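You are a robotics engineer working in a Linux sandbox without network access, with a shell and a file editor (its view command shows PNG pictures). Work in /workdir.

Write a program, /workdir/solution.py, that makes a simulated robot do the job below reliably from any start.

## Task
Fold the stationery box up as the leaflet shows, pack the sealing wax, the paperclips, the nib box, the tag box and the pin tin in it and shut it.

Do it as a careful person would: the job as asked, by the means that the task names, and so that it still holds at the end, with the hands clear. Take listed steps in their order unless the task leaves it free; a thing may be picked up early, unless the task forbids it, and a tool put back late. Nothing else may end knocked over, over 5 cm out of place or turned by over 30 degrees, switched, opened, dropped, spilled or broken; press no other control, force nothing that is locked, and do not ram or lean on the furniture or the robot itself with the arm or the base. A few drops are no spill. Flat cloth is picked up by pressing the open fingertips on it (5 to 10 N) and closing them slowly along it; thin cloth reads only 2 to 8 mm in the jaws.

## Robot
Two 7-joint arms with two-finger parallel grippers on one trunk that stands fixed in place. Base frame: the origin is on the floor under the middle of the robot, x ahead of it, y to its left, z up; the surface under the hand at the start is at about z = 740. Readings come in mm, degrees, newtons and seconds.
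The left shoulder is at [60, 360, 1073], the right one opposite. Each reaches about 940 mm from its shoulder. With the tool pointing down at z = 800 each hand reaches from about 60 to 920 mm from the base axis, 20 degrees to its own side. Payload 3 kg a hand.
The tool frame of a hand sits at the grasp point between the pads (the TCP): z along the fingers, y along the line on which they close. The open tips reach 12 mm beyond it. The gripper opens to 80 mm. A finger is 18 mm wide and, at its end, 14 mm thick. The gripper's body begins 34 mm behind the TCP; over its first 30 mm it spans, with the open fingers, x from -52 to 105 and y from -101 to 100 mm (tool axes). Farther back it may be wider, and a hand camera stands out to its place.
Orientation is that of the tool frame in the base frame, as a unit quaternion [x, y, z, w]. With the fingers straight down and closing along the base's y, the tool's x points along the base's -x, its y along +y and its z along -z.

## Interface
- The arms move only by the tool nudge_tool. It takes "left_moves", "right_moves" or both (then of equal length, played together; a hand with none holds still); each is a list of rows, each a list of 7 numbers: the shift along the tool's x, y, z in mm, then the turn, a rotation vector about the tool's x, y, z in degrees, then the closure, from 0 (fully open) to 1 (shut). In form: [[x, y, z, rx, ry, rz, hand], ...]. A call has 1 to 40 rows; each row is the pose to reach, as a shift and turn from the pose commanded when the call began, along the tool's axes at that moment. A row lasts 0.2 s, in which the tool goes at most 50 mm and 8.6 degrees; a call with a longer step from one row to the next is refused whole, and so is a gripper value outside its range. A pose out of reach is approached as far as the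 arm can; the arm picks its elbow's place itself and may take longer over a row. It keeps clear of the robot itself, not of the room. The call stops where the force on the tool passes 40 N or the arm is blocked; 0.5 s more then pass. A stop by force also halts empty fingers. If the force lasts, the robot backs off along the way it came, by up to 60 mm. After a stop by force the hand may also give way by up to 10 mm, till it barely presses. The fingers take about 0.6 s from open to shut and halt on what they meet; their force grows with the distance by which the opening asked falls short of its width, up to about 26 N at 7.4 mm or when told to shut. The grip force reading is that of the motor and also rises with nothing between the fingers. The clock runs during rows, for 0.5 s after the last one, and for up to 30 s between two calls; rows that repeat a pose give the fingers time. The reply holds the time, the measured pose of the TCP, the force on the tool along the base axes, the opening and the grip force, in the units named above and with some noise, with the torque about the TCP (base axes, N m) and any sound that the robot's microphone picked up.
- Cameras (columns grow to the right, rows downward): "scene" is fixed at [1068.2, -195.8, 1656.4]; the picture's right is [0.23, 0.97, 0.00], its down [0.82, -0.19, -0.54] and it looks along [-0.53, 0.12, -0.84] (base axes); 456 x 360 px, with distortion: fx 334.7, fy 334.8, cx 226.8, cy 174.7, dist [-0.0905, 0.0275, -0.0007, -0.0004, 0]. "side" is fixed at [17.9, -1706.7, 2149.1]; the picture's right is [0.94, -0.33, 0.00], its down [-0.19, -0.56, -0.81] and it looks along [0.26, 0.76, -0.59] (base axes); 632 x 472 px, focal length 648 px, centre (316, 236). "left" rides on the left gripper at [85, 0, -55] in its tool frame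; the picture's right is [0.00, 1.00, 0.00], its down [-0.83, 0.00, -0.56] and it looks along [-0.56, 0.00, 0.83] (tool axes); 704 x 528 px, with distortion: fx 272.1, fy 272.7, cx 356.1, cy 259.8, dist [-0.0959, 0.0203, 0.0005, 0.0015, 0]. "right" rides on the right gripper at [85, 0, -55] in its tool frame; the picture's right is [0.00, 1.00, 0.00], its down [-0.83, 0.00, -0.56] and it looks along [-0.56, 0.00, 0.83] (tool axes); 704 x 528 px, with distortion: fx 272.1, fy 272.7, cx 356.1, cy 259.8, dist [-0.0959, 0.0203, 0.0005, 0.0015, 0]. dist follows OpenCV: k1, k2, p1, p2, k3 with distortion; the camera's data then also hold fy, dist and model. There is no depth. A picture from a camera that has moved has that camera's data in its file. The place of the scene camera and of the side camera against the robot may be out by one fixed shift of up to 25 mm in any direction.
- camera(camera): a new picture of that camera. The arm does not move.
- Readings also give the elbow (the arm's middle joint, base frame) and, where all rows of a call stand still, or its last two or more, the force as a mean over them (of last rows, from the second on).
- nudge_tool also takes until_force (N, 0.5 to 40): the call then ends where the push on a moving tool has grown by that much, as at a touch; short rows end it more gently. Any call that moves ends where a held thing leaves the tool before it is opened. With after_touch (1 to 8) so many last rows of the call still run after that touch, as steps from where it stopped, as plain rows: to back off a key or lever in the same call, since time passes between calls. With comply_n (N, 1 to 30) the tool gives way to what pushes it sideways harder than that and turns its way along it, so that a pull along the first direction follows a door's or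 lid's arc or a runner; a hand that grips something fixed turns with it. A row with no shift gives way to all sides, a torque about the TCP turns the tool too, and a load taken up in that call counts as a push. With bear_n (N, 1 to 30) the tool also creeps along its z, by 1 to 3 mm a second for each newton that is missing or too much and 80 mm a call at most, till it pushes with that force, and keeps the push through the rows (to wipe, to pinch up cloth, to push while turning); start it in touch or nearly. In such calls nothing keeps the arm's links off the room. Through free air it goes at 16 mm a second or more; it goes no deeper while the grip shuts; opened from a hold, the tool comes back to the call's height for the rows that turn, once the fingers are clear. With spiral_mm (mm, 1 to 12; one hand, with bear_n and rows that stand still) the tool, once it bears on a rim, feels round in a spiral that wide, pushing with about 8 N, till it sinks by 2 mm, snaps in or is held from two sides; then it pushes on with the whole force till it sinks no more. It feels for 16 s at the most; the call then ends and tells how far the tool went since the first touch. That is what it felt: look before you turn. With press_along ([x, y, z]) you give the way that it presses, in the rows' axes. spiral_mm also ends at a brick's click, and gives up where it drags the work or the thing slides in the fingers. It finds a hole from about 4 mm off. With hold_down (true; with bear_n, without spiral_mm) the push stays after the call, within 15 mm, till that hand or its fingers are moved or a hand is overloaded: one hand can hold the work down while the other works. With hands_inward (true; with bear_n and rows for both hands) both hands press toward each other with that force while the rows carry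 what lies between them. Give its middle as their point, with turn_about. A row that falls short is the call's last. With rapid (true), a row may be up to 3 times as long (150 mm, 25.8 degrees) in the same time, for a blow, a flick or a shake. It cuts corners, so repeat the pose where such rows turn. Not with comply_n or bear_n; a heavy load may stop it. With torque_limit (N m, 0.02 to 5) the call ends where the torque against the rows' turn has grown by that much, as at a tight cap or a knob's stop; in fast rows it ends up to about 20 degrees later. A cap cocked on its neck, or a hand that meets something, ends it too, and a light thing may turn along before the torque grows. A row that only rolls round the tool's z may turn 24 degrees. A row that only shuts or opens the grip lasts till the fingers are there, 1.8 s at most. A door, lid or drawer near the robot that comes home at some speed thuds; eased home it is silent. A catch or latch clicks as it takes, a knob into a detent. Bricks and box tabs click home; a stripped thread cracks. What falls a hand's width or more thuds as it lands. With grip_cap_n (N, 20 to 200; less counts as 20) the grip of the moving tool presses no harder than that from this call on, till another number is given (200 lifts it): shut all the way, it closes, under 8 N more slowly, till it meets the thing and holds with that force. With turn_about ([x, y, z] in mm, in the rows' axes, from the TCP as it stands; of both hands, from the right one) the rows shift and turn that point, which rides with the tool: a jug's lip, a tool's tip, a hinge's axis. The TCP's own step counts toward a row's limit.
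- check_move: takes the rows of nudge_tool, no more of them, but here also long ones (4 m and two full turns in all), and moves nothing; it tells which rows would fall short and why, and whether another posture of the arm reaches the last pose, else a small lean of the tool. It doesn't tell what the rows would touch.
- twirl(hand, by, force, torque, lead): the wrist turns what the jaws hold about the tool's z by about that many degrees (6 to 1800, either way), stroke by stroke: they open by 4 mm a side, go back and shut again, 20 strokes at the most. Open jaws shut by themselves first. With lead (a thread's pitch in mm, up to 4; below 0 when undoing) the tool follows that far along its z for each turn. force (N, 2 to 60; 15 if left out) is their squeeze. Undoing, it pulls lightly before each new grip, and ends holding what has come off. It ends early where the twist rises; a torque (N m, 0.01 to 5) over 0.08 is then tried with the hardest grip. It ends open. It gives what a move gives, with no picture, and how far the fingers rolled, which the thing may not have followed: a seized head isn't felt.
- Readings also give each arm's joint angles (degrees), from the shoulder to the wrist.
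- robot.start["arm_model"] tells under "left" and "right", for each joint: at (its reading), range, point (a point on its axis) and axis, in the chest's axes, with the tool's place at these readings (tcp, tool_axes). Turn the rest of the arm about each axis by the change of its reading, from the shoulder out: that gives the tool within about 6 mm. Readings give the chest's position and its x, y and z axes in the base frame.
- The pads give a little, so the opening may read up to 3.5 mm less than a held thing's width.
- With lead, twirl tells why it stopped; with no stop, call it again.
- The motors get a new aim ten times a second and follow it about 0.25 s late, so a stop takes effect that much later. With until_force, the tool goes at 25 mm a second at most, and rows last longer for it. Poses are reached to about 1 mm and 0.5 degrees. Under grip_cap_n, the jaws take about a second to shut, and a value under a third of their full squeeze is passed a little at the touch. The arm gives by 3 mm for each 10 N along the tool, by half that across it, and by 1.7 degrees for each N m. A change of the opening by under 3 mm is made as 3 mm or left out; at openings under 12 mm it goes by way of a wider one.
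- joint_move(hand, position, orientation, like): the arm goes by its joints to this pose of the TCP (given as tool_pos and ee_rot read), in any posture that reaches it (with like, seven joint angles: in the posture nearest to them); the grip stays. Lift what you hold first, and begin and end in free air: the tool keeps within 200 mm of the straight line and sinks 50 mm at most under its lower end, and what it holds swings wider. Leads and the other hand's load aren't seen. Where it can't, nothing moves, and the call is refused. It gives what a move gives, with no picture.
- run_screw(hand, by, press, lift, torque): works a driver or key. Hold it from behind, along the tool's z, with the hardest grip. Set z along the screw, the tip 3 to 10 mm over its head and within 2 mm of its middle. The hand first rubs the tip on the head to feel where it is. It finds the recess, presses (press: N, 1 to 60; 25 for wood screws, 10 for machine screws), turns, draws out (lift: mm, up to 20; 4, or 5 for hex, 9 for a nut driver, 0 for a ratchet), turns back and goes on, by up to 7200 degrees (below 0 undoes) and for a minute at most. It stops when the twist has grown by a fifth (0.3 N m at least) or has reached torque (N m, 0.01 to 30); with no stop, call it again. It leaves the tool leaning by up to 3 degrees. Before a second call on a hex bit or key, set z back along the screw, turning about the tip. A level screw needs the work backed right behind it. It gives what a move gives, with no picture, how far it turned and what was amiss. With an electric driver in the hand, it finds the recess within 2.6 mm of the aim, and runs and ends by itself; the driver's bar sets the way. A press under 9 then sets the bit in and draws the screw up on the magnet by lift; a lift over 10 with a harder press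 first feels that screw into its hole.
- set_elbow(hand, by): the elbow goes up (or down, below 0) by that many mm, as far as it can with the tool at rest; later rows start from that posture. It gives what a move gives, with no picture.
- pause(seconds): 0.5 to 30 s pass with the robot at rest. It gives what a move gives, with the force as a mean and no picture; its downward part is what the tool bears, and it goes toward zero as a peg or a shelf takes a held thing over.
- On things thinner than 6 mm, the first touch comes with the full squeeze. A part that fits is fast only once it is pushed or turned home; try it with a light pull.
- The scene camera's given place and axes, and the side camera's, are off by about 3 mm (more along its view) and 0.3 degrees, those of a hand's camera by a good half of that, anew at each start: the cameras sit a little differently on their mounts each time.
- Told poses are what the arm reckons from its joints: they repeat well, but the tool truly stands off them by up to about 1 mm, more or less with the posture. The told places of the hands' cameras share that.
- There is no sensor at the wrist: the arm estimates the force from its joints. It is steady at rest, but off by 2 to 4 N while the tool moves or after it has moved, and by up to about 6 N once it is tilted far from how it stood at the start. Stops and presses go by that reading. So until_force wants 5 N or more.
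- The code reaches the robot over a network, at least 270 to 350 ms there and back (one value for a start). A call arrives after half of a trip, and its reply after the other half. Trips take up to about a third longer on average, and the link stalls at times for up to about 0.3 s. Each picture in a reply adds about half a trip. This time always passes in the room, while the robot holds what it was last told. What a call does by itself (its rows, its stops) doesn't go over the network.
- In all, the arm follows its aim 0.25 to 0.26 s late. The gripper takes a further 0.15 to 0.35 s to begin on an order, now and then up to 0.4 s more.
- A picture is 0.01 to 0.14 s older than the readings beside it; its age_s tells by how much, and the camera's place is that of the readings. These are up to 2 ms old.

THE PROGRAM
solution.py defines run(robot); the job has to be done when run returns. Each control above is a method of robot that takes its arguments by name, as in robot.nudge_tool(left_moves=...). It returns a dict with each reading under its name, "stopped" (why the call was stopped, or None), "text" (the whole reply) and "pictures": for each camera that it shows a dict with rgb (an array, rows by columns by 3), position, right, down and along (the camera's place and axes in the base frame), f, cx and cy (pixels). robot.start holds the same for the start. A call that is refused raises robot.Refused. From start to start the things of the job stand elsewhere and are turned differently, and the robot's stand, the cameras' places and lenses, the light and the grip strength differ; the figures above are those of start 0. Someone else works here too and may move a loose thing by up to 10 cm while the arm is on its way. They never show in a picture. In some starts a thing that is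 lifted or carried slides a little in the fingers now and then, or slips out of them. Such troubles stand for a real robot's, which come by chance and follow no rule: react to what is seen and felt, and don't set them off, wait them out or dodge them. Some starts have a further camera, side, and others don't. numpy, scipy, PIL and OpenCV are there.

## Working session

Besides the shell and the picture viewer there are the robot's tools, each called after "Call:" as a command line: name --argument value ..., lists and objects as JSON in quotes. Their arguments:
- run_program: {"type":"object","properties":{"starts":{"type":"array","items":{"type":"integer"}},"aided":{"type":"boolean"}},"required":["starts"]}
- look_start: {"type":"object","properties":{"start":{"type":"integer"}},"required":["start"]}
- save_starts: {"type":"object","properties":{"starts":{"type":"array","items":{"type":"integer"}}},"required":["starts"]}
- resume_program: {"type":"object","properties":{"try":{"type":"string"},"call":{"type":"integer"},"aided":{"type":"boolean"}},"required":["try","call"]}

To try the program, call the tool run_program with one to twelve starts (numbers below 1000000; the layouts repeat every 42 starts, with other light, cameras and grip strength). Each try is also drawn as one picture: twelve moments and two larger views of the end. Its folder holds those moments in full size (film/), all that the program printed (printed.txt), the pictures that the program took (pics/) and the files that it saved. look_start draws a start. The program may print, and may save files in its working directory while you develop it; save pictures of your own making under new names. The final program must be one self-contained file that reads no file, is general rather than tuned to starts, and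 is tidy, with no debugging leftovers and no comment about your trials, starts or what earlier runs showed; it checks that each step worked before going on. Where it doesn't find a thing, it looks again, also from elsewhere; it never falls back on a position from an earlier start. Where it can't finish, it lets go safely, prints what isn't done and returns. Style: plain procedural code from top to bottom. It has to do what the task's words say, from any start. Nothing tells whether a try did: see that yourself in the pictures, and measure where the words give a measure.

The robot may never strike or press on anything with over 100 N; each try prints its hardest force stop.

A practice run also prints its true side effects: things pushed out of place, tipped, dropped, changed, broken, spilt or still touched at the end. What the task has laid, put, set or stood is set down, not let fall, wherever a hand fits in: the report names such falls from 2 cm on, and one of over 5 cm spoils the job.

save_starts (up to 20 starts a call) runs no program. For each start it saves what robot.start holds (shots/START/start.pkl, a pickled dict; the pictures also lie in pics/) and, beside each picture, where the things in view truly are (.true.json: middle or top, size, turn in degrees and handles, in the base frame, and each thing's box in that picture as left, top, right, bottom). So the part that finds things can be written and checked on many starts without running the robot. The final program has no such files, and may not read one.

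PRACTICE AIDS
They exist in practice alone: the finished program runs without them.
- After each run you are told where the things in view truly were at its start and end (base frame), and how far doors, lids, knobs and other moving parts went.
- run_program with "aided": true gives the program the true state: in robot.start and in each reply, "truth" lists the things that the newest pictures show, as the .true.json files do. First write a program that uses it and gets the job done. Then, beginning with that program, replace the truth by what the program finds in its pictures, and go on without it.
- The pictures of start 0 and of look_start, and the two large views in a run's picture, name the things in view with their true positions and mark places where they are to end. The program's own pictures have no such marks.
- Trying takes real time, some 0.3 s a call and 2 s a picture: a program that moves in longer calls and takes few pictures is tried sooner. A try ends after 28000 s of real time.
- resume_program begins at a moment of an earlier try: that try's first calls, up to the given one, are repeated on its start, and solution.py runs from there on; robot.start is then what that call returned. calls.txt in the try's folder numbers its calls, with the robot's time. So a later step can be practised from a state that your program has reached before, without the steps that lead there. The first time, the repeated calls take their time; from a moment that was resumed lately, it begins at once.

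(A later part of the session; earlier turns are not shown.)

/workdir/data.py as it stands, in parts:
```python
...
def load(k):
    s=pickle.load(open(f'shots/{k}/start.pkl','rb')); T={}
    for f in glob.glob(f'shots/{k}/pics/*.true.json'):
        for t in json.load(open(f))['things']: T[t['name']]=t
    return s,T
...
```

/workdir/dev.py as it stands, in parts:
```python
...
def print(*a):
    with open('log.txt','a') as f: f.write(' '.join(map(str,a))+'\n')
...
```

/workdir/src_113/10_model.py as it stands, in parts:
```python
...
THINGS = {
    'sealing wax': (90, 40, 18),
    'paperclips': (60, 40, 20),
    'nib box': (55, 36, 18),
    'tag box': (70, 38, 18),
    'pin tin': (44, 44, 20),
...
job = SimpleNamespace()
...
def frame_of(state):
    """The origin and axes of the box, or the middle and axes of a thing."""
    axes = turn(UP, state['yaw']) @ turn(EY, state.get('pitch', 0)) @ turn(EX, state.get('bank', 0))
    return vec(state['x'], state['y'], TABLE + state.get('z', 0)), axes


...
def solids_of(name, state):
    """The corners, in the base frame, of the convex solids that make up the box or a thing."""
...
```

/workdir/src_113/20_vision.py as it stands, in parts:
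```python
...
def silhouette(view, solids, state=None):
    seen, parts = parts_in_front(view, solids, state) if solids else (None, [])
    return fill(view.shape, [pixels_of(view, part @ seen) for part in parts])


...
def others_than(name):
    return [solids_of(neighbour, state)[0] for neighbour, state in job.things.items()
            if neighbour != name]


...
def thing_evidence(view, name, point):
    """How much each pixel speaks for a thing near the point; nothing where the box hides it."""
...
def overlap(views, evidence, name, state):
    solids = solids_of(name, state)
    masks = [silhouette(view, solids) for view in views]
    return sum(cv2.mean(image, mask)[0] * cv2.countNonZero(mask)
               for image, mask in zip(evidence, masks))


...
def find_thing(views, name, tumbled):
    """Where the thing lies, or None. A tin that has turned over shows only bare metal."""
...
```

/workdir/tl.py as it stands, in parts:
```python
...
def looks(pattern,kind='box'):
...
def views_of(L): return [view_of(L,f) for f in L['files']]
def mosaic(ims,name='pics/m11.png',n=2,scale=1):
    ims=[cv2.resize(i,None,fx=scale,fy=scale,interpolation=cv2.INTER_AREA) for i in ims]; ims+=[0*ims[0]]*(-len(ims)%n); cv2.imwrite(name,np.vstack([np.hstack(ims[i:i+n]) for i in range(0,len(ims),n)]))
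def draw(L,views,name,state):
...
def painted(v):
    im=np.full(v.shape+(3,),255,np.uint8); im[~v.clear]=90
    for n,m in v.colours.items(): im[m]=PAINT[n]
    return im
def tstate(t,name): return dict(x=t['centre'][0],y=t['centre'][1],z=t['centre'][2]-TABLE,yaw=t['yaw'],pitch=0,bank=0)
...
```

```bash
cd /workdir && cp -r src src_116
grep -nE "^DO|THINGS|SEEN|   [=~]|broke" runs/116_start383/log.txt | tail -32 | cut -c1-200; cat src/20_vision.py
```

```text
304:DO 327 put_aside right sealing wax [90.7 -279.2 9.0]
311:   = 335 sealing wax held [1.0 -0.1 7.0 0.0]
316:   = 339 sealing wax free [699.0 -355.0 9.0 0.0]
321:THINGS 346 sealing wax [108.2 -288.2 9.0] yaw142 tilt0 err[0.1 0.1 0.0 0.0] 0.3s
322:SEEN 346 sealing wax [108.2 -288.2 9.0] yaw142 tilt0 err[0.1 0.1 0.0 0.0] 1.2s
387:DO 414 pack right sealing wax [113.5 -288.1 9.0]
394:   = 422 sealing wax held [0.1 0.3 7.0 0.0]
399:   = 426 sealing wax free [542.0 -71.0 12.0 0.0]
405:THINGS 433 sealing wax [-38.9 -1.2 11.8] yaw0 tilt0 err[-0.2 -0.7 -0.2 0.0] 0.2s
409:DO 435 pack right paperclips [183.1 -197.2 10.0]
416:   = 443 paperclips held [0.4 -0.9 7.7 0.0]
421:   = 447 paperclips free [544.0 -26.0 13.0 0.0]
427:THINGS 454 paperclips [-34.9 44.1 12.8] yaw179 tilt0 err[0.6 -0.1 -0.2 0.0] 0.1s
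431:DO 456 pack left nib box [-126.9 517.5 9.0]
438:   = 464 nib box held [-0.5 0.8 6.6 0.0]
443:   = 468 nib box free [545.0 -114.0 12.0 0.0]
449:THINGS 475 nib box [-36.3 -31.1 11.8] yaw1 tilt0 err[-0.7 11.9 -0.2 0.0] 0.1s
453:DO 477 pack right nib box [-36.3 -31.1 11.8]
461:A step broke off: a finger met something beside the nib box.
466:THINGS 490 nib box [-35.2 -40.3 11.8] yaw180 tilt0 err[1.5 3.4 -0.2 0.0] 0.4s
467:SEEN 490 nib box [-35.2 -40.3 11.8] yaw180 tilt0 err[1.5 3.4 -0.2 0.0] 1.3s
471:DO 492 pack right nib box [-35.2 -40.3 11.8]
478:   = 500 nib box held [0.6 -0.1 6.5 0.0]
483:   = 504 nib box free [546.0 -113.0 12.0 0.0]
492:DO 513 pack left tag box [64.8 467.1 9.0]
499:   = 521 tag box held [0.5 -0.6 6.8 0.0]
504:   = 525 tag box free [629.0 -77.0 12.0 0.0]
510:THINGS 532 tag box [48.6 -8.3 11.8] yaw180 tilt0 err[-0.2 -0.3 -0.2 0.0] 0.2s
515:DO 535 pack right pin tin [-97.4 -261.7 10.0]
522:   = 543 pin tin held [0.9 -0.0 7.2 0.0]
527:   = 547 pin tin free [623.0 -28.0 13.0 0.0]
533:THINGS 554 pin tin [43.1 39.1 12.8] yaw23 tilt0 err[0.0 -1.6 -0.2 0.0] 0.2s
# ------------------------------------------------------------------ vision

NEAREST = 10
BOX_STEPS = {'x': 8, 'y': 8, 'yaw': 3}
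FLAT_STEPS = {'x': 6, 'y': 6, 'yaw': 14}
TUMBLED_STEPS = {**FLAT_STEPS, 'z': 6, 'pitch': 14, 'bank': 14}
FINE_SCALES = 1, 0.5, 0.25, 0.1
CELL = 5
GRID = np.stack(np.meshgrid(np.arange(250., 1100, CELL), np.arange(-750., 950, CELL), TABLE,
                            indexing='ij'), -1)[:, :, 0]


def table_tint(tint):
    """The commonest colour among the teal pixels."""
    teal = tint[(tint[:, 0] < -0.1) & (tint[:, 1] > tint[:, 0] + 0.03)]
    if len(teal) < 1000:
        raise Trouble('the table is not in view')
    middle = np.median(teal, 0)
    for _ in range(5):
        middle = np.median(teal[np.linalg.norm(teal - middle, axis=1) < 0.15], 0)
    return middle


def make_view(hand, picture, pose):
    """A hand camera's picture without distortion, sorted by colour relative to the table's."""
    lens = np.array([[picture['f'], 0, picture['cx']],
                     [0, picture.get('fy', picture['f']), picture['cy']], [0, 0, 1]])
    rgb = cv2.undistort(np.asarray(picture['rgb'], np.float32), lens,
                        np.array(picture.get('dist', np.zeros(5)), float))
    view = SimpleNamespace(hand=hand, lens=lens, shape=rgb.shape[:2], position=vec(*picture['position']),
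                           axes=np.array([picture[key] for key in ('right', 'down', 'along')], float))
    view.clear = cv2.dilate(silhouette(view, hand_solids(pose)[:3]), None, iterations=7) == 0

    logs = np.log(cv2.GaussianBlur(rgb, (0, 0), 1) + 4)
    tint = logs[..., [0, 2]] - logs[..., [1]]
    if hand not in job.table_tint:
        job.table_tint[hand] = table_tint(tint[view.clear])
    red, blue = np.moveaxis(tint - job.table_tint[hand], -1, 0)
    colours = {
        'table': np.hypot(red, blue) < 0.15,
        'box': (abs(red - 0.68) < 0.23) & (blue + 0.53 * red < 0.13) & (blue + 2 * red > 0.62),
        'sealing wax': (red > 0.85) & (abs(blue + 0.07 * red) < 0.14),
        'paperclips': (red < 0.25) & (blue < -0.17),
        'nib box': (red > 0.3) & (blue < -0.6) & (blue + 2 * red < 0.55),
        'tag box': (red < 0.25) & (blue > 0.3),
        'pin tin': (red > 0.45) & (blue > 0.25),
    }
    colours['bare'] = (~np.any(list(colours.values()), axis=0) & (np.hypot(red, blue) > 0.26)
                       & ~ndimage.binary_dilation(colours['table'] | colours['box']))
    view.colours = {name: mask & view.clear for name, mask in colours.items()}
    balanced = (rgb + 4) / np.exp(np.insert(job.table_tint[hand], 1, 0))
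    view.contrast = cv2.GaussianBlur(balanced, (0, 0), 0.7).std(axis=2)
    return view


def take_view(hand):
    return make_view(hand, job.robot.camera(camera=hand)['pictures'][hand], measured(hand))


def in_camera(view, points, state=None):
    """Base-frame points in a camera's axes. Keys (hand, 0..5) hold the error of its mount."""
    mount = [(state or {}).get((view.hand, k), job.mount.get((view.hand, k), 0.)) for k in range(6)]
    return ((points - view.position) @ view.axes.T - mount[:3]) @ turn(mount[3:], 0.1)


def pixels_of(view, seen):
    return seen[..., :2] / np.maximum(seen[..., 2:], NEAREST) * np.diag(view.lens)[:2] + view.lens[:2, 2]


def sample(image, pixels, order=0):
    return ndimage.map_coordinates(image, [pixels[..., 1], pixels[..., 0]], order=order)


def fill(shape, outlines):
    mask = np.zeros(shape, np.uint8)
    for outline in outlines:
        cv2.fillConvexPoly(mask, cv2.convexHull(np.int32(np.round(outline * 16))), 1, shift=4)
    return mask


def parts_in_front(view, solids, state=None):
    """The solids' corners in the camera's axes, and for each solid the weights on them
    that give the corners of its part in front of the camera."""
    seen = in_camera(view, np.vstack(solids), state)
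    depth, single, parts = seen[:, 2] - NEAREST, np.eye(len(seen)), []
    for own in np.split(np.arange(len(seen)), np.cumsum([len(solid) for solid in solids])[:-1]):
        front, behind = own[depth[own] > 0], own[depth[own] <= 0]
        cuts = [(depth[a] * single[b] - depth[b] * single[a]) / (depth[a] - depth[b])
                for a in front for b in behind]
        if len(front):
            parts.append(np.vstack([single[front], *cuts]))
    return seen, parts


def silhouette(view, solids, state=None):
    seen, parts = parts_in_front(view, solids, state) if solids else (None, [])
    return fill(view.shape, [pixels_of(view, part @ seen) for part in parts])


def box_evidence(view):
    """1 where the picture surely shows card, -1 where it surely shows the table."""
    card, table = (cv2.erode(np.float32(view.colours[name]), None) for name in ('box', 'table'))
    return card - table


def others_than(name):
    return [solids_of(neighbour, state)[0] for neighbour, state in job.things.items()
            if neighbour != name]


def obstacles_to(name):
    """The other things, the panels that stand up and the leaflet's stand."""
    return [ConvexHull(solid) for solid in others_than(name) + solids_of('box', job.box)
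            if solid[:, 2].max() > TABLE + 9] + job.stands


def thing_evidence(view, name, point):
    """How much each pixel speaks for a thing near the point; nothing where the box hides it."""
    screens = [solid for solid in solids_of('box', job.box)
               if np.prod((np.array([view.position, point]) - solid[0]) @ (solid[1] - solid[0])) < 0]
    bare = view.colours['bare']
    return np.float32(np.select(*zip(
        (silhouette(view, screens) > 0, 0),
        (view.colours[name], 1),
        (bare & (silhouette(view, others_than(name)) > 0), 0.1),
        (bare, 0.7),
        (view.colours['box'] | view.colours['table'], -1),
        (np.any(list(view.colours.values()), axis=0), -0.3))))


def overlap(views, evidence, name, state):
    solids = solids_of(name, state)
    masks = [silhouette(view, solids) for view in views]
    return sum(cv2.mean(image, mask)[0] * cv2.countNonZero(mask)
               for image, mask in zip(evidence, masks))


def climb(score, guesses, steps, scales=(1, 0.5, 0.25)):
    """The state with the highest score that steps from any of the guesses lead to."""
    summits = []
    for state in guesses:
        best = score(state)
        for scale in scales:
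            for _ in range(25):
                before = best
                for key, step in steps.items():
                    for change in (scale * step, -scale * step):
                        trial = {**state, key: state[key] + change}
                        value = score(trial)
                        if value > best + 2:
                            best, state = value, trial
                if best == before:
                    break
        summits.append(state)
    return max(summits, key=score)


def edge_matches(view, state, reach):
    """Points of the box's silhouette, each with the way to the nearest edge in the picture.

    Returns their weights on the panels' corners, their normals and the ways in pixels.
    """
    solids = solids_of('box', state)
    seen, parts = parts_in_front(view, solids, state)
    weights, normals = [np.zeros((0, len(seen)))], [np.zeros((0, 2))]
    for part in parts:
        outline, depths = pixels_of(view, part @ seen), part @ seen[:, 2]
        hull = cv2.convexHull(np.float32(outline), returnPoints=False).ravel()
        for a, b in zip(hull, np.roll(hull, -1)):
            along = outline[b] - outline[a]
            shares = np.linspace(0, 1, int(np.linalg.norm(along) / 3) + 2)[1:-1, None]
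            shares = shares[sample(view.clear.view(np.uint8), outline[a] + shares * along) > 0]
            rows = (1 - shares) / depths[a] * part[a] + shares / depths[b] * part[b]
            weights.append(rows / rows.sum(axis=1, keepdims=True))
            normals.append(np.tile(unit(vec(along[1], -along[0]) + 1e-9), (len(rows), 1)))
    weights, normals = np.vstack(weights), np.vstack(normals)
    points = pixels_of(view, weights @ seen)
    offsets = np.arange(-reach - 4, reach + 4.1, 0.5)
    lines = points[:, None] + offsets[:, None] * normals[:, None]
    card, table = (sample(view.colours[name].view(np.uint8), lines) for name in ('box', 'table'))
    fall = np.maximum(-np.gradient(sample(view.contrast, lines, 1), axis=1), 0)
    strength = fall * np.roll(card, 5, 1) * np.roll(table, -7, 1) * (abs(offsets) <= reach)
    peak = offsets[np.argmax(strength / (reach + abs(offsets)), axis=1)]
    window = fall ** 2 * (abs(offsets - peak[:, None]) <= 1.5) + 1e-9
    ways = window @ offsets / window.sum(axis=1)
    covered = sample(silhouette(view, solids, state), points + 3 * normals)
    keep = (strength.max(axis=1) > 0.2) & (covered == 0)
    return weights[keep], normals[keep], ways[keep]


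def along_normals(views, matches, state):
    corners = np.vstack(solids_of('box', state))
    return np.concatenate([
        (pixels_of(view, weights @ in_camera(view, corners, state)) * normals).sum(axis=1)
        for view, (weights, normals, _) in zip(views, matches)])


def fit_edges(views, state, spreads):
    """Fits the keys of spreads to the box's edges in the views; also tells how many points agree."""
    start, stiffness = state, 1 / np.array(list(spreads.values()), float) ** 2
    for reach in (8, 5, 3, 3):
        matches = [edge_matches(view, state, reach) for view in views]
        ways = np.concatenate([match[2] for match in matches])
        here = along_normals(views, matches, state)
        slopes = np.column_stack([
            10 * (along_normals(views, matches, {**state, key: state[key] + 0.1}) - here)
            for key in spreads])
        gone = np.array([state[key] - start[key] for key in spreads])
        change = np.zeros(len(spreads))
        for _ in range(5):
            trusted = slopes.T / (1 + ((ways - slopes @ change) * 4 / reach) ** 2)
            change = np.linalg.solve(trusted @ slopes + np.diag(stiffness),
                                     trusted @ ways - stiffness * gone)
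        state = {**state, **{key: state[key] + step for key, step in zip(spreads, change)}}
    return state, int((abs(ways - slopes @ change) < 1.5).sum())


def from_above(views, colour=None, height=0):
    """The cells of GRID at which some view shows the colour, or anything, at that height."""
    return np.any([sample(view.colours.get(colour, view.clear).view(np.uint8),
                          pixels_of(view, in_camera(view, GRID + height * UP)))
                   for view in views], axis=0)


def footprint(solids):
    cells = [((solid - GRID[0, 0]) / CELL)[:, 1::-1] for solid in solids]
    return fill(GRID.shape[:2], cells) > 0


def distance_to(cells):
    return CELL * ndimage.distance_transform_edt(~cells) if cells.any() else np.full(cells.shape, 1e3)


def at_points(chart, points):
    """The values that a chart over GRID has under the points."""
    cells = (points - GRID[0, 0])[:, :2].T / CELL
    return ndimage.map_coordinates(chart, cells, order=1, mode='nearest')


def patches(cells):
    """The connected parts of the cells, largest first."""
    labels, _ = ndimage.label(cells)
    return [labels == k + 1 for k in np.argsort(-np.bincount(labels.ravel())[1:])[:6]]


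def find_blank(views):
    """Finds the flat blank, and on its outline how the cameras sit on their mounts."""
    card = patches(ndimage.binary_opening(from_above(views, 'box'), iterations=4))
    if not card or card[0].sum() * CELL ** 2 < 60000:
        raise Trouble('the blank is not in view')
    points = GRID[card[0]]
    long_axis = np.linalg.eigh(np.cov(points.T))[1][:, -1]
    guesses = []
    for to_lid in (long_axis, -long_axis):
        x, y, _ = points.mean(axis=0) - 60 * to_lid
        guesses.append({'x': x, 'y': y, 'yaw': np.degrees(np.arctan2(-to_lid[0], to_lid[1]))})
    covering = partial(overlap, views, [box_evidence(view) for view in views], 'box')
    mount = {(hand, k): 0. for hand in SIDE_OF for k in range(6)}
    state, agreeing = fit_edges(views, {**climb(covering, guesses, BOX_STEPS), **mount},
                                {**dict.fromkeys(BOX_STEPS, 20), **dict.fromkeys(mount, 0.5)})
    if agreeing < 500:
        raise Trouble('the outline of the blank is unclear')
    job.mount = {key: state.pop(key) for key in mount}
    job.box = state


def wedge_on(base):
    """The hull of a stand on these points whose board leans away from the robot."""
    heights = np.minimum(2 * (base[:, 0] - base[:, 0].min()) + 10, 330)
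    points = np.vstack([base, base + np.outer(heights, UP)])
    return ConvexHull(points[ConvexHull(points).vertices])


def find_table(views):
    """Charts how far each cell is from the table's edge and from what stands on the table."""
    bare, blank = from_above(views, 'table'), distance_to(footprint(solids_of('box', job.box))) < 12
    flat = patches(ndimage.binary_opening(bare | blank, iterations=2))[0]
    top = footprint([GRID[ndimage.binary_opening(flat & bare)]])
    covered = top & from_above(views) & ~flat
    job.to_edge = distance_to(~top) - distance_to(top)
    job.to_obstacle = distance_to(ndimage.binary_propagation(
        distance_to(~covered) > 55, mask=ndimage.binary_opening(covered, iterations=4)))
    job.stands = [wedge_on(GRID[patch]) for patch in patches(job.to_obstacle <= 15)]


def fit_thing(views, name, guesses, tumbled=False):
    """The state, near one of the guesses, in which the views show the thing; else None.

    If it may have tumbled, it is also tried on top of another thing, on its edge and aslant.
    """
    def propped(trial):
        sunk = solids_of(name, guesses[0])[0][:, 2].min() - solids_of(name, trial)[0][:, 2].min()
        return {**trial, 'z': trial['z'] + max(sunk, 0)}

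    def covering(trial):
        return overlap(views, evidence, name, propped(trial))

    evidence = [thing_evidence(view, name, frame_of(guesses[0])[0]) for view in views]
    state = climb(covering, guesses, FLAT_STEPS, FINE_SCALES)
    if tumbled:
        stacked = {**state, 'z': state['z'] + 19}
        on_edge = [{**state, 'bank': 90, 'yaw': yaw} for yaw in (0, 60, 120)]
        aslant = [{**stacked, 'pitch': pitch, 'bank': bank}
                  for pitch in (-45, 0, 45) for bank in (-60, 0, 60)]
        for rivals, steps in (([stacked, *on_edge], FLAT_STEPS), (aslant, TUMBLED_STEPS)):
            rival = propped(climb(covering, rivals, steps, FINE_SCALES))
            crowded = room_between(solids_of(name, state), obstacles_to(name)) < -4
            state = rival if crowded or covering(rival) > 1.07 * covering(state) else state
    least = 0.5 if name == 'pin tin' else 0.9
    coloured = overlap(views, [np.float32(image > least) for image in evidence], name, state)
    visible = overlap(views, [np.float32(image != 0) for image in evidence], name, state)
    return state if coloured > 0.15 * visible + 10 else None


def find_thing(views, name, tumbled):
    """Where the thing lies, or None. A tin that has turned over shows only bare metal."""
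    length, width, tall = THINGS[name]
    cells, free = length * width / CELL ** 2, (job.to_edge > 0) & (job.to_obstacle > 0)
    coloured = ndimage.binary_closing(from_above(views, name, tall) & free, iterations=2)
    spots = [patch for patch in patches(coloured)[:3] if patch.sum() > 0.12 * cells]
    if name == 'pin tin' and name in job.things:
        bare = ndimage.binary_opening(from_above(views, 'bare', tall), np.ones((5, 5)))
        enclosed = bare & ~ndimage.binary_propagation(~free, mask=bare)
        spots += [patch for patch in patches(enclosed) if patch.sum() < 2.5 * cells]
    for patch in spots:
        x, y, _ = GRID[patch].mean(axis=0)
        z = tall / 2 + CARD * (footprint(solids_of('box', job.box))[patch].mean() > 0.5)
        state = fit_thing(views, name, [{'x': x, 'y': y, 'z': z, 'yaw': yaw} for yaw in (0, 60, 120)],
                          tumbled)
        if state:
            return state
    return None


def find_things(views, names, tumbled=False):
    """Notes where those of the things lie that the views show; returns the others."""
    found = {name: find_thing(views, name, tumbled) for name in names}
    job.things.update({name: state for name, state in found.items() if state})
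    return [name for name in names if not found[name]]


def measure_box(views, expected=None):
    """Fits the box's place, and the angles of the back wall and of the panels that have moved.

    A panel keeps its expected angle unless the silhouette speaks against that.
    """
    evidence = [box_evidence(view) for view in views]
    expected = expected or ({'back': job.box['back']} if 'back' in job.box else {})

    def score(state):
        surprise = sum(abs(state[panel] - angle) for panel, angle in expected.items())
        return overlap(views, evidence, 'box', state) - 3 * surprise

    guesses = [{**job.box, **{panel: part * angle for panel, angle in expected.items()}}
               for part in ((1, 0.6, 0.1) if expected else (1,))]
    panels = dict.fromkeys(expected, 12)
    spreads = {**dict.fromkeys(guesses[0], 1), **dict.fromkeys(BOX_STEPS, 5)}
    state, agreeing = max((fit_edges(views, climb(score, guesses, steps), spreads)
                           for steps in (panels, {**BOX_STEPS, **panels})), key=lambda fit: fit[1])
    if agreeing < 60:
        raise Trouble('the outline of the box is unclear')
    job.box = {**job.box, **{key: state[key] for key in (*BOX_STEPS, *panels)}}


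def look(expected=None):
    """Measures the box with both cameras and returns their views."""
    views = [take_view(hand) for hand in SIDE_OF]
    measure_box(views, expected)
    return views
```

```bash
cd /workdir && cat tt.py; python - <<'EOF'
import pickle
L=pickle.load(open('runs/116_start383/looks.pkl','rb'))
for l in L:
    if l['n']==475: print(l['kind'],l['pics'],l.get('names'))
EOF
ls runs/116_start383/pics | sed -n '1,4p'
```

```text
"""replays tumbled thing looks: tt.py pattern [calls]"""
from tl import *
from multiprocessing import Pool
def one(d):
    only=list(map(int,sys.argv[2:])); ims=[]; out=[]; errs=[]
    third={L['n']:L for L in looks(d[5:],'box') if len(L['pics'])==3}
    st=pickle.load(open(d+'/states.pkl','rb')); st=list(st.values())[0]; job.to_edge=np.float64(st['to_edge']); job.to_obstacle=np.float64(st['to_obstacle'])
    for L in looks(d[5:],'things'):
        if (only and L['n'] not in only) or not L.get('tumbled'): continue
        job.box=L['box']; job.things=dict(L['things']); L3=third.get(L['n'],L); vs=views_of(L3); name=L['names'][0]
        s=find_thing(vs,name,True); t=L['truth'].get(name)
        if not s or not t: out.append(f"{d[5:]} {L['n']} {name} none {bool(s)}"); continue
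        tl=lambda s:np.degrees(np.arccos(min(abs(frame_of(s)[1][2,2]),1))); tt=min(t['tilt'],180-t['tilt'])
        e=np.array([*(frame_of(s)[0]-t['centre']),tl(s)-tt]); r,f=getattr(job,'dbg',(1,s))
        if tt>3 or t['centre'][2]>756 or abs(e).max()>2.5 or r>1.04: out.append(f"{d[5:]} {L['n']} {name} true z{t['centre'][2]-740:.0f} t{tt} err{e}")
        else: errs.append([*e[:2],r])
        if only: ims+=draw(L3,vs,name,s)+[painted(v) for v in vs]
    if ims: mosaic(ims,n=3,scale=.75)
    return out,errs
if __name__=='__main__':
    cv2.setNumThreads(0)
    R=Pool(2).map(one,[d for p in sys.argv[1].split(',') for d in sorted(glob.glob('runs/'+p))])
    print('\n'.join(l for o,_ in R for l in o)); E=np.array([e for _,es in R for e in es])
    if len(E): print(len(E),'others: rms',np.sqrt((E[:,:2]**2).mean(0)))
box [125, 126, 127] None
things [125, 126, 127] ['sealing wax', 'paperclips']
things [125, 126, 127] ['nib box']
000_left.json
000_left.png
000_right.json
000_right.png
```

```bash
cd /workdir && cat tl.py
```

```text
"""replays the box looks of runs offline"""
import time,sys,re
from data import *
exec(''.join(open(f).read() for f in sorted(glob.glob('src/*.py'))))
def short(k): return {'front ear+':'fe+','front ear-':'fe-','back ear+':'be+','back ear-':'be-'}.get(k,k)
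def fmt(s): return ' '.join(f'{short(k)}={v:.0f}' if k not in('x','y','yaw','z') else f'{v:.1f}' for k,v in s.items())
def looks(pattern,kind='box'):
    for d in sorted(glob.glob('runs/'+pattern)):
        fs=sorted([f for f in hand_pics(d) if '/000' not in f],key=lambda f:int(f.split('/')[-1].split('_')[0]))
        if not glob.glob(d+'/pics/000*'): fs=fs[1:]
        for L in pickle.load(open(d+'/looks.pkl','rb')):
            if L['kind']!=kind: continue
            if '081' in d and 311<L['n']<480: L['pics']=([L['pics'][0]-1]+L['pics'])[:3 if kind=='box' else 2]
            job.table_tint=L['tint']; job.mount=L['mount']; L['files']=[fs[k] for k in L['pics']]; L['dir']=d
            yield L
def width_at(d,n,hand):
    w=80
    for l in open(d+'/log.txt'):
        m=re.match(r'  (\d+) \d+s',l)
        if m and int(m[1])>n: break
        m=m and re.search(r'\|'+hand[0]+r' \[[^]]*\] F\[[^]]*\]( w(\d+))?',l)
        if m: w=float(m[2] or 0)
    return w
MOUNT=np.array([[0,1,0],[-.829,0,-.559],[-.559,0,.829]])
def pose_of(c,w):
    A=np.array([c[k] for k in('right','down','along')]).T@MOUNT; return Pose(c['position']-A@[84,-.8,-55],A,w)
def view_of(L,f):
    h=f.split('_')[-1][:-4]; c=pic(f); w=L['widths'][L['files'].index(f)] if 'widths' in L else width_at(L['dir'],L['n'],h); v=make_view(h,c,pose_of(c,w)); v.pose=pose_of(c,w); return v
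def views_of(L): return [view_of(L,f) for f in L['files']]
def mosaic(ims,name='pics/m11.png',n=2,scale=1):
    ims=[cv2.resize(i,None,fx=scale,fy=scale,interpolation=cv2.INTER_AREA) for i in ims]; ims+=[0*ims[0]]*(-len(ims)%n); cv2.imwrite(name,np.vstack([np.hstack(ims[i:i+n]) for i in range(0,len(ims),n)]))
def draw(L,views,name,state):
    o=[]
    for f,v in zip(L['files'],views):
        c=pic(f); im=cv2.undistort(c['rgb'],v.lens,c['dist'])[...,::-1].copy()
        seen,parts=parts_in_front(v,solids_of(name,state))
        for p in parts: cv2.polylines(im,[cv2.convexHull(np.int32(pixels_of(v,p@seen).round()))],True,(255,0,255))
        cv2.drawContours(im,cv2.findContours(np.uint8(~v.clear),1,1)[0],-1,(0,255,255))
        o.append(im)
    return o

PAINT={'table':(120,120,0),'box':(60,130,190),'sealing wax':(0,0,255),'paperclips':(0,255,0),'nib box':(0,255,255),'tag box':(255,0,0),'pin tin':(255,0,255),'bare':(200,200,200)}
def painted(v):
    im=np.full(v.shape+(3,),255,np.uint8); im[~v.clear]=90
    for n,m in v.colours.items(): im[m]=PAINT[n]
    return im
def tstate(t,name): return dict(x=t['centre'][0],y=t['centre'][1],z=t['centre'][2]-TABLE,yaw=t['yaw'],pitch=0,bank=0)
np.set_printoptions(suppress=True,linewidth=200,formatter={'float_kind':lambda x:f'{x:.1f}'})
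if __name__=='__main__':
    only=list(map(int,sys.argv[2:])); ims=[]
    for L in looks(sys.argv[1]):
        if only and L['n'] not in only: continue
        job.box=dict(L['before']); views=views_of(L); t=time.time()
        try: measure_box(views,L['expected'])
        except Trouble as e: print(e)
        st=L['true']; keys=['x','y','yaw',*(L['expected'] or {})]
        ev=[abs((job.box.get(k,0)-st[k]+180)%360-180)/{'x':1.5,'y':1.5,'yaw':.8}.get(k,6) for k in keys if k in st]
        if only or max(ev+[0])>1: print(L['dir'][5:],L['n'],len(views),fmt({k:job.box.get(k,0) for k in keys[3:]}),'ERR',fmt({k:(job.box.get(k,0)-st[k]+180)%360-180 for k in keys if k in st}),f'{time.time()-t:.1f}s')
        if only: ims+=draw(L,views,'box',job.box)
    if ims:
        ims+=[0*ims[0]]*(len(ims)%2); cv2.imwrite('pics/m11.png',np.vstack([np.hstack(ims[i:i+2]) for i in range(0,len(ims),2)]))
```

```bash
cd /workdir && cat > tn.py <<'EOF'
from tl import *
d,n,name=sys.argv[1],int(sys.argv[2]),sys.argv[3]
st=list(pickle.load(open('runs/'+d+'/states.pkl','rb')).values())[0]; job.to_edge=np.float64(st['to_edge']); job.to_obstacle=np.float64(st['to_obstacle']); job.stands=st['stands']
for L in looks(d,'things'):
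    if L['n']==n and name in L['names']:
        job.box=L['box']; job.things=dict(L['things']); vs=views_of(L)
        s=find_thing(vs,name,False); t=tstate(L['truth'][name],name); print(s,t)
        ev=[thing_evidence(v,name,frame_of(s)[0]) for v in vs]
        print('found',overlap(vs,ev,name,s),'true',overlap(vs,ev,name,t))
        mosaic(draw(L,vs,name,s)+[painted(v) for v in vs]+[cv2.cvtColor(np.uint8(127+127*e),cv2.COLOR_GRAY2BGR) for e in ev],n=3,scale=.75); break
EOF
python tn.py 116_start383 475 'nib box'
```

```text
{'x': np.float64(544.3258426966293), 'y': np.float64(-102.13932584269662), 'z': np.float64(11.8), 'yaw': 2.0999999999999996} {'x': 545.0, 'y': -114.0, 'z': 12.0, 'yaw': 2.0, 'pitch': 0, 'bank': 0}
found 2724.2999934852123 true 2473.5999918952584
```

View /workdir/pics/m11.png

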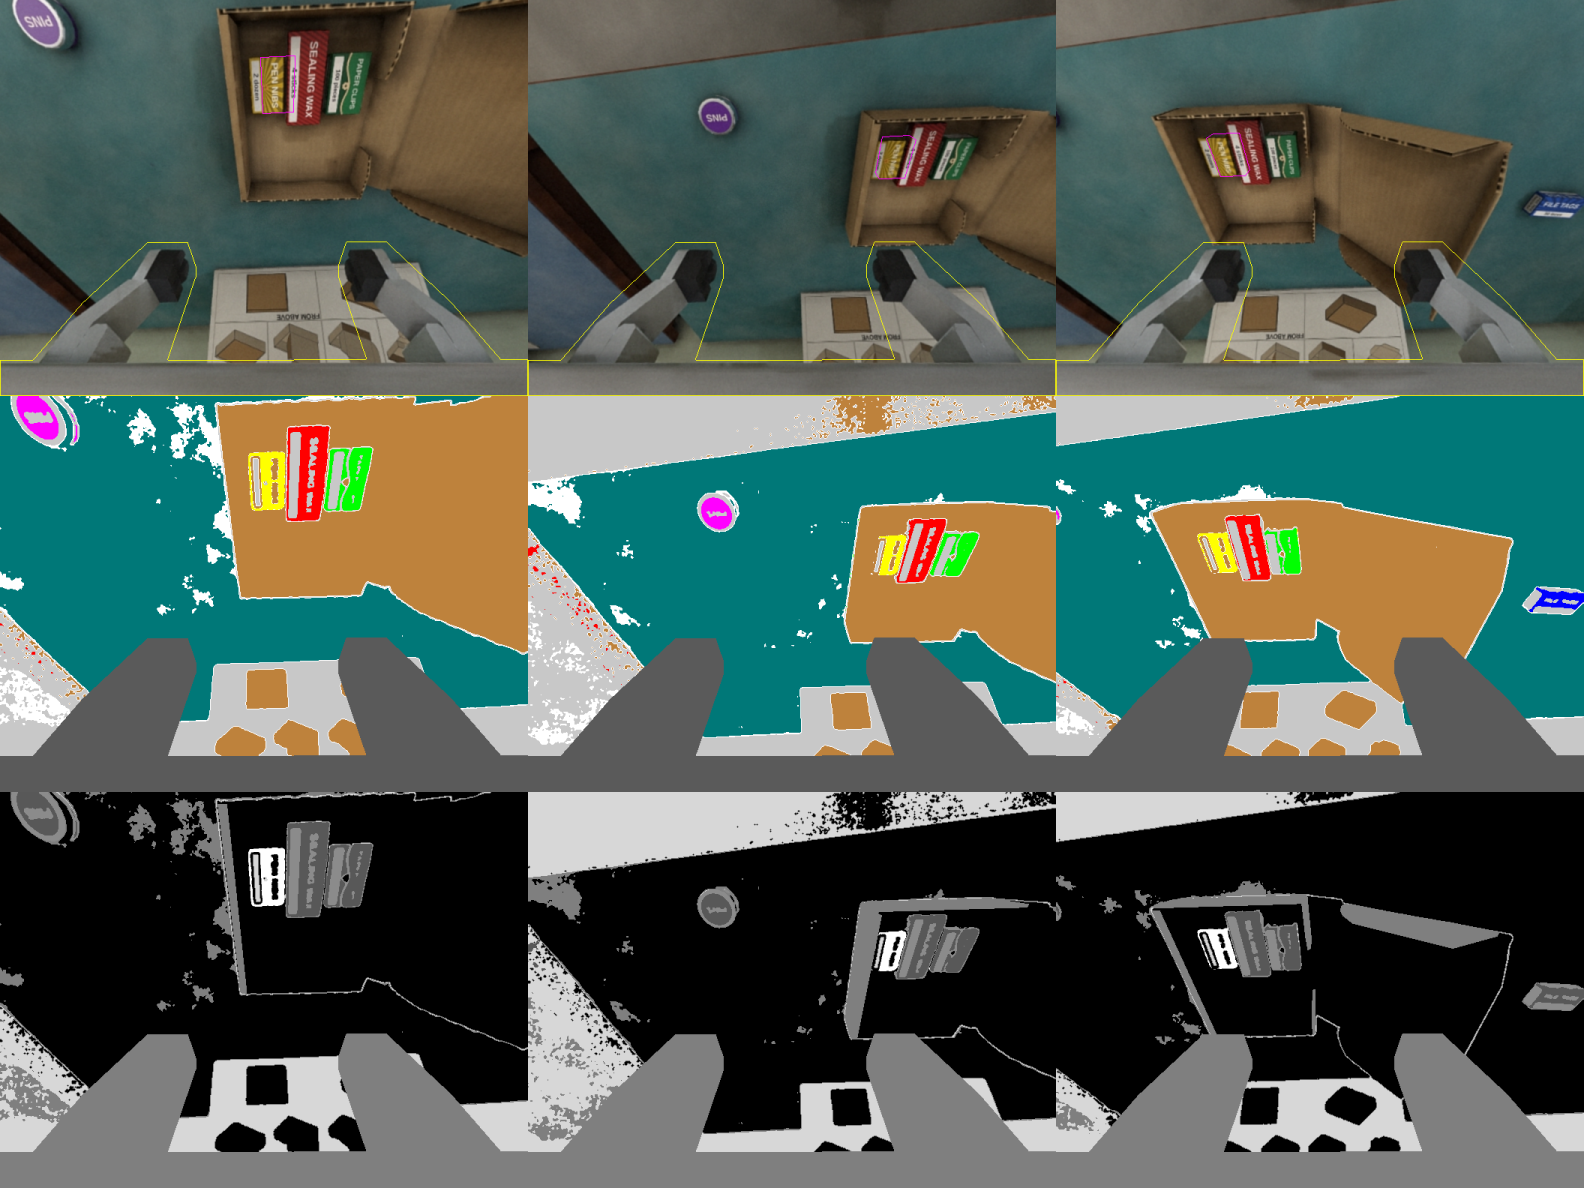

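```bash
cd /workdir && cat > tq.py <<'EOF'
from tl import *
from multiprocessing import Pool
import tl
def make(k,thin):
    def te(view,name,point):
        screens = [solid for solid in solids_of('box', job.box) if np.prod((np.array([view.position, point]) - solid[0]) @ (solid[1] - solid[0])) < 0]
        bare = view.colours['bare']; ground=view.colours['box'] | view.colours['table']
        wide=cv2.morphologyEx(ground.view(np.uint8),cv2.MORPH_OPEN,np.ones((k,k)))>0 if k else ground
        return np.float32(np.select(*zip((silhouette(view, screens) > 0, 0),(view.colours[name], 1),(bare & (silhouette(view, others_than(name)) > 0), 0.1),(bare, 0.7),(wide, -1),(ground,thin),(np.any(list(view.colours.values()), axis=0), -0.3))))
    return te
VAR=[(0,0),(3,0),(5,0),(5,-.3)]
def one(d):
    out=[]
    st=list(pickle.load(open(d+'/states.pkl','rb')).values())[0]; job.to_edge=np.float64(st['to_edge']); job.to_obstacle=np.float64(st['to_obstacle']); job.stands=st.get('stands',[])
    last=None; k=0
    for L in looks(d[5:],'things'):
        if len(L['pics'])!=3:
            k+=1
            if k%6!=2: continue
        if not L['names']: continue
        job.box=L['box']; job.things=dict(L['things'])
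        if last!=L['n']: vs=views_of(L); last=L['n']
        for name in L['names']:
            t=L['truth'].get(name)
            if not t or t['tilt']>3 and t['tilt']<177: continue
            es=[]
            for v in VAR:
                tl.thing_evidence=make(*v); s=tl.find_thing(vs,name,False)
                es.append(np.hypot(s['x']-t['centre'][0],s['y']-t['centre'][1]) if s else np.nan)
            out.append((d[5:],L['n'],name,len(vs),t['centre'][2]>751,es))
    return out
if __name__=='__main__':
    cv2.setNumThreads(0)
    R=[o for r in Pool(2).map(one,[d for p in sys.argv[1].split(',') for d in sorted(glob.glob('runs/'+p))]) for o in r]
    for name in THINGS:
        for nv,inside in ((3,True),(3,False),(2,False)):
            E=np.array([o[5] for o in R if o[2]==name and o[3]==nv and o[4]==inside])
            if len(E): print(name,nv,inside,len(E),'rms',np.sqrt(np.nanmean(E**2,0)),'max',np.nanmax(E,0),'none',np.isnan(E).sum(0))
EOF
time python tq.py '116_*,113_start3[45]*'
```

```text
sealing wax 3 True 88 rms [1.2 1.3 1.2 1.3] max [2.3 2.6 2.6 2.6] none [0 0 0 0]
sealing wax 3 False 39 rms [1.2 1.2 1.2 1.2] max [2.6 2.6 2.6 2.6] none [0 0 0 0]
sealing wax 2 False 67 rms [1.4 1.4 1.4 1.4] max [2.5 2.5 2.5 2.5] none [2 2 2 2]
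paperclips 3 True 71 rms [1.2 1.2 1.2 1.2] max [2.3 2.4 2.6 2.4] none [0 0 0 0]
paperclips 3 False 39 rms [1.4 1.4 1.4 1.4] max [2.8 2.8 2.8 2.8] none [0 0 0 0]
paperclips 2 False 67 rms [1.8 1.8 1.8 1.8] max [3.3 3.4 3.4 3.7] none [0 0 0 0]
nib box 3 True 58 rms [3.2 2.8 1.6 1.8] max [13.0 13.3 5.4 5.4] none [0 0 0 0]
nib box 3 False 6 rms [1.4 1.4 1.4 1.4] max [2.2 2.2 2.2 2.2] none [0 0 0 0]
nib box 2 False 67 rms [1.5 1.5 1.5 1.5] max [3.3 3.3 3.3 3.3] none [7 7 7 7]
tag box 3 True 34 rms [1.2 1.1 1.1 1.1] max [2.5 2.5 2.5 2.5] none [0 0 0 0]
tag box 3 False 10 rms [1.1 1.1 1.1 1.1] max [1.3 1.3 1.3 1.3] none [0 0 0 0]
tag box 2 False 67 rms [1.8 1.8 1.8 1.8] max [3.7 3.7 3.7 3.7] none [0 0 0 0]
pin tin 3 True 16 rms [1.5 1.5 1.5 1.6] max [2.7 3.1 3.1 3.1] none [0 0 0 0]
pin tin 3 False 29 rms [1.3 1.3 1.3 1.3] max [3.2 3.2 3.2 3.2] none [0 0 0 0]
pin tin 2 False 67 rms [1.7 1.8 1.8 1.8] max [3.6 5.2 5.2 5.2] none [0 0 0 0]
real	3m19.425s
user	6m23.278s
sys	0m0.605s
```

```bash
cd /workdir && sed -i 's/^VAR=.*/VAR=[(5,0),(5,.4),(7,0),(7,.4)]/' tq.py && time python tq.py '116_*,113_start3[45]*' | grep -v "2 False"; for d in runs/116_start{376,409,415}; do grep -E "^DO.*pack|broke" $d/log.txt | cut -c1-60 | tr '\n' ';'; echo; done; grep -n "MARK" runs/116_start379/log.txt | awk '{printf "%s:%s ",$2,$4}'
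```

```text
sealing wax 3 True 88 rms [1.2 1.3 1.3 1.2] max [2.6 3.2 2.6 3.2] none [0 0 0 0]
sealing wax 3 False 39 rms [1.2 5.5 5.5 5.5] max [2.6 33.5 33.5 33.5] none [0 0 0 0]
paperclips 3 True 71 rms [1.2 1.3 1.2 1.3] max [2.6 2.6 2.6 2.6] none [0 0 0 0]
paperclips 3 False 39 rms [1.4 1.4 1.4 1.4] max [2.8 2.8 2.8 2.8] none [0 0 0 0]
nib box 3 True 58 rms [1.6 1.7 1.7 1.7] max [5.4 5.4 5.4 5.4] none [0 0 0 0]
nib box 3 False 6 rms [1.4 1.4 1.4 1.4] max [2.2 2.2 2.2 2.2] none [0 0 0 0]
tag box 3 True 34 rms [1.1 1.1 1.1 1.2] max [2.5 2.5 2.5 2.5] none [0 0 0 0]
tag box 3 False 10 rms [1.1 1.1 1.1 1.1] max [1.3 1.3 1.3 1.3] none [0 0 0 0]
pin tin 3 True 16 rms [1.5 1.6 1.6 1.7] max [3.1 3.1 3.1 3.1] none [0 0 0 0]
pin tin 3 False 29 rms [1.3 1.3 1.3 1.3] max [3.2 3.2 3.2 3.2] none [0 0 0 0]
DO 433 pack right sealing wax [82.4 -340.4 9.0];DO 454 pack right paperclips [128.3 -247.9 10.0];DO 476 pack left nib box [24.4 485.7 9.0];DO 497 pack left tag box [123.9 602.1 9.0];DO 518 pack right pin tin [-3.0 -354.4 10.0];A step broke off: the pin tin has moved.;DO 530 pack right pin tin [68.3 -363.1 10.0];
DO 644 pack right sealing wax [149.0 -339.1 9.0];A step broke off: the sealing wax has moved.;DO 692 pack right sealing wax [-73.4 -341.0 9.0];DO 713 pack right paperclips [130.4 -252.2 10.0];DO 734 pack left nib box [-113.1 717.6 9.0];DO 777 pack left tag box [110.8 661.8 9.0];DO 798 pack right pin tin [57.7 -344.1 10.0];
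DO 364 pack right sealing wax [112.6 -296.5 9.0];DO 385 pack right paperclips [-166.6 -274.9 10.0];DO 406 pack left nib box [-106.6 484.7 9.0];DO 427 pack left tag box [-40.5 417.4 9.0];A step broke off: the tag box has moved.;DO 439 pack left tag box [-95.8 396.5 9.0];DO 460 pack right pin tin [-101.4 -371.7 10.0];
29:down 50:down 64:place_blank 75:place_blank 86:place_blank 97:place_blank 107:place_blank 117:place_blank 127:place_blank 136:fold 145:fold 169:fold 193:fold 210:fold 228:fold 257:fold 281:fold 300:fold 318:fold 330:rest_lid_on_table 354:fold 378:fold 402:fold 426:fold 444:fold 463:down 484:down 505:down 526:down 548:down 555:shut_box 
real	3m35.635s
user	6m53.228s
sys	0m0.665s
```

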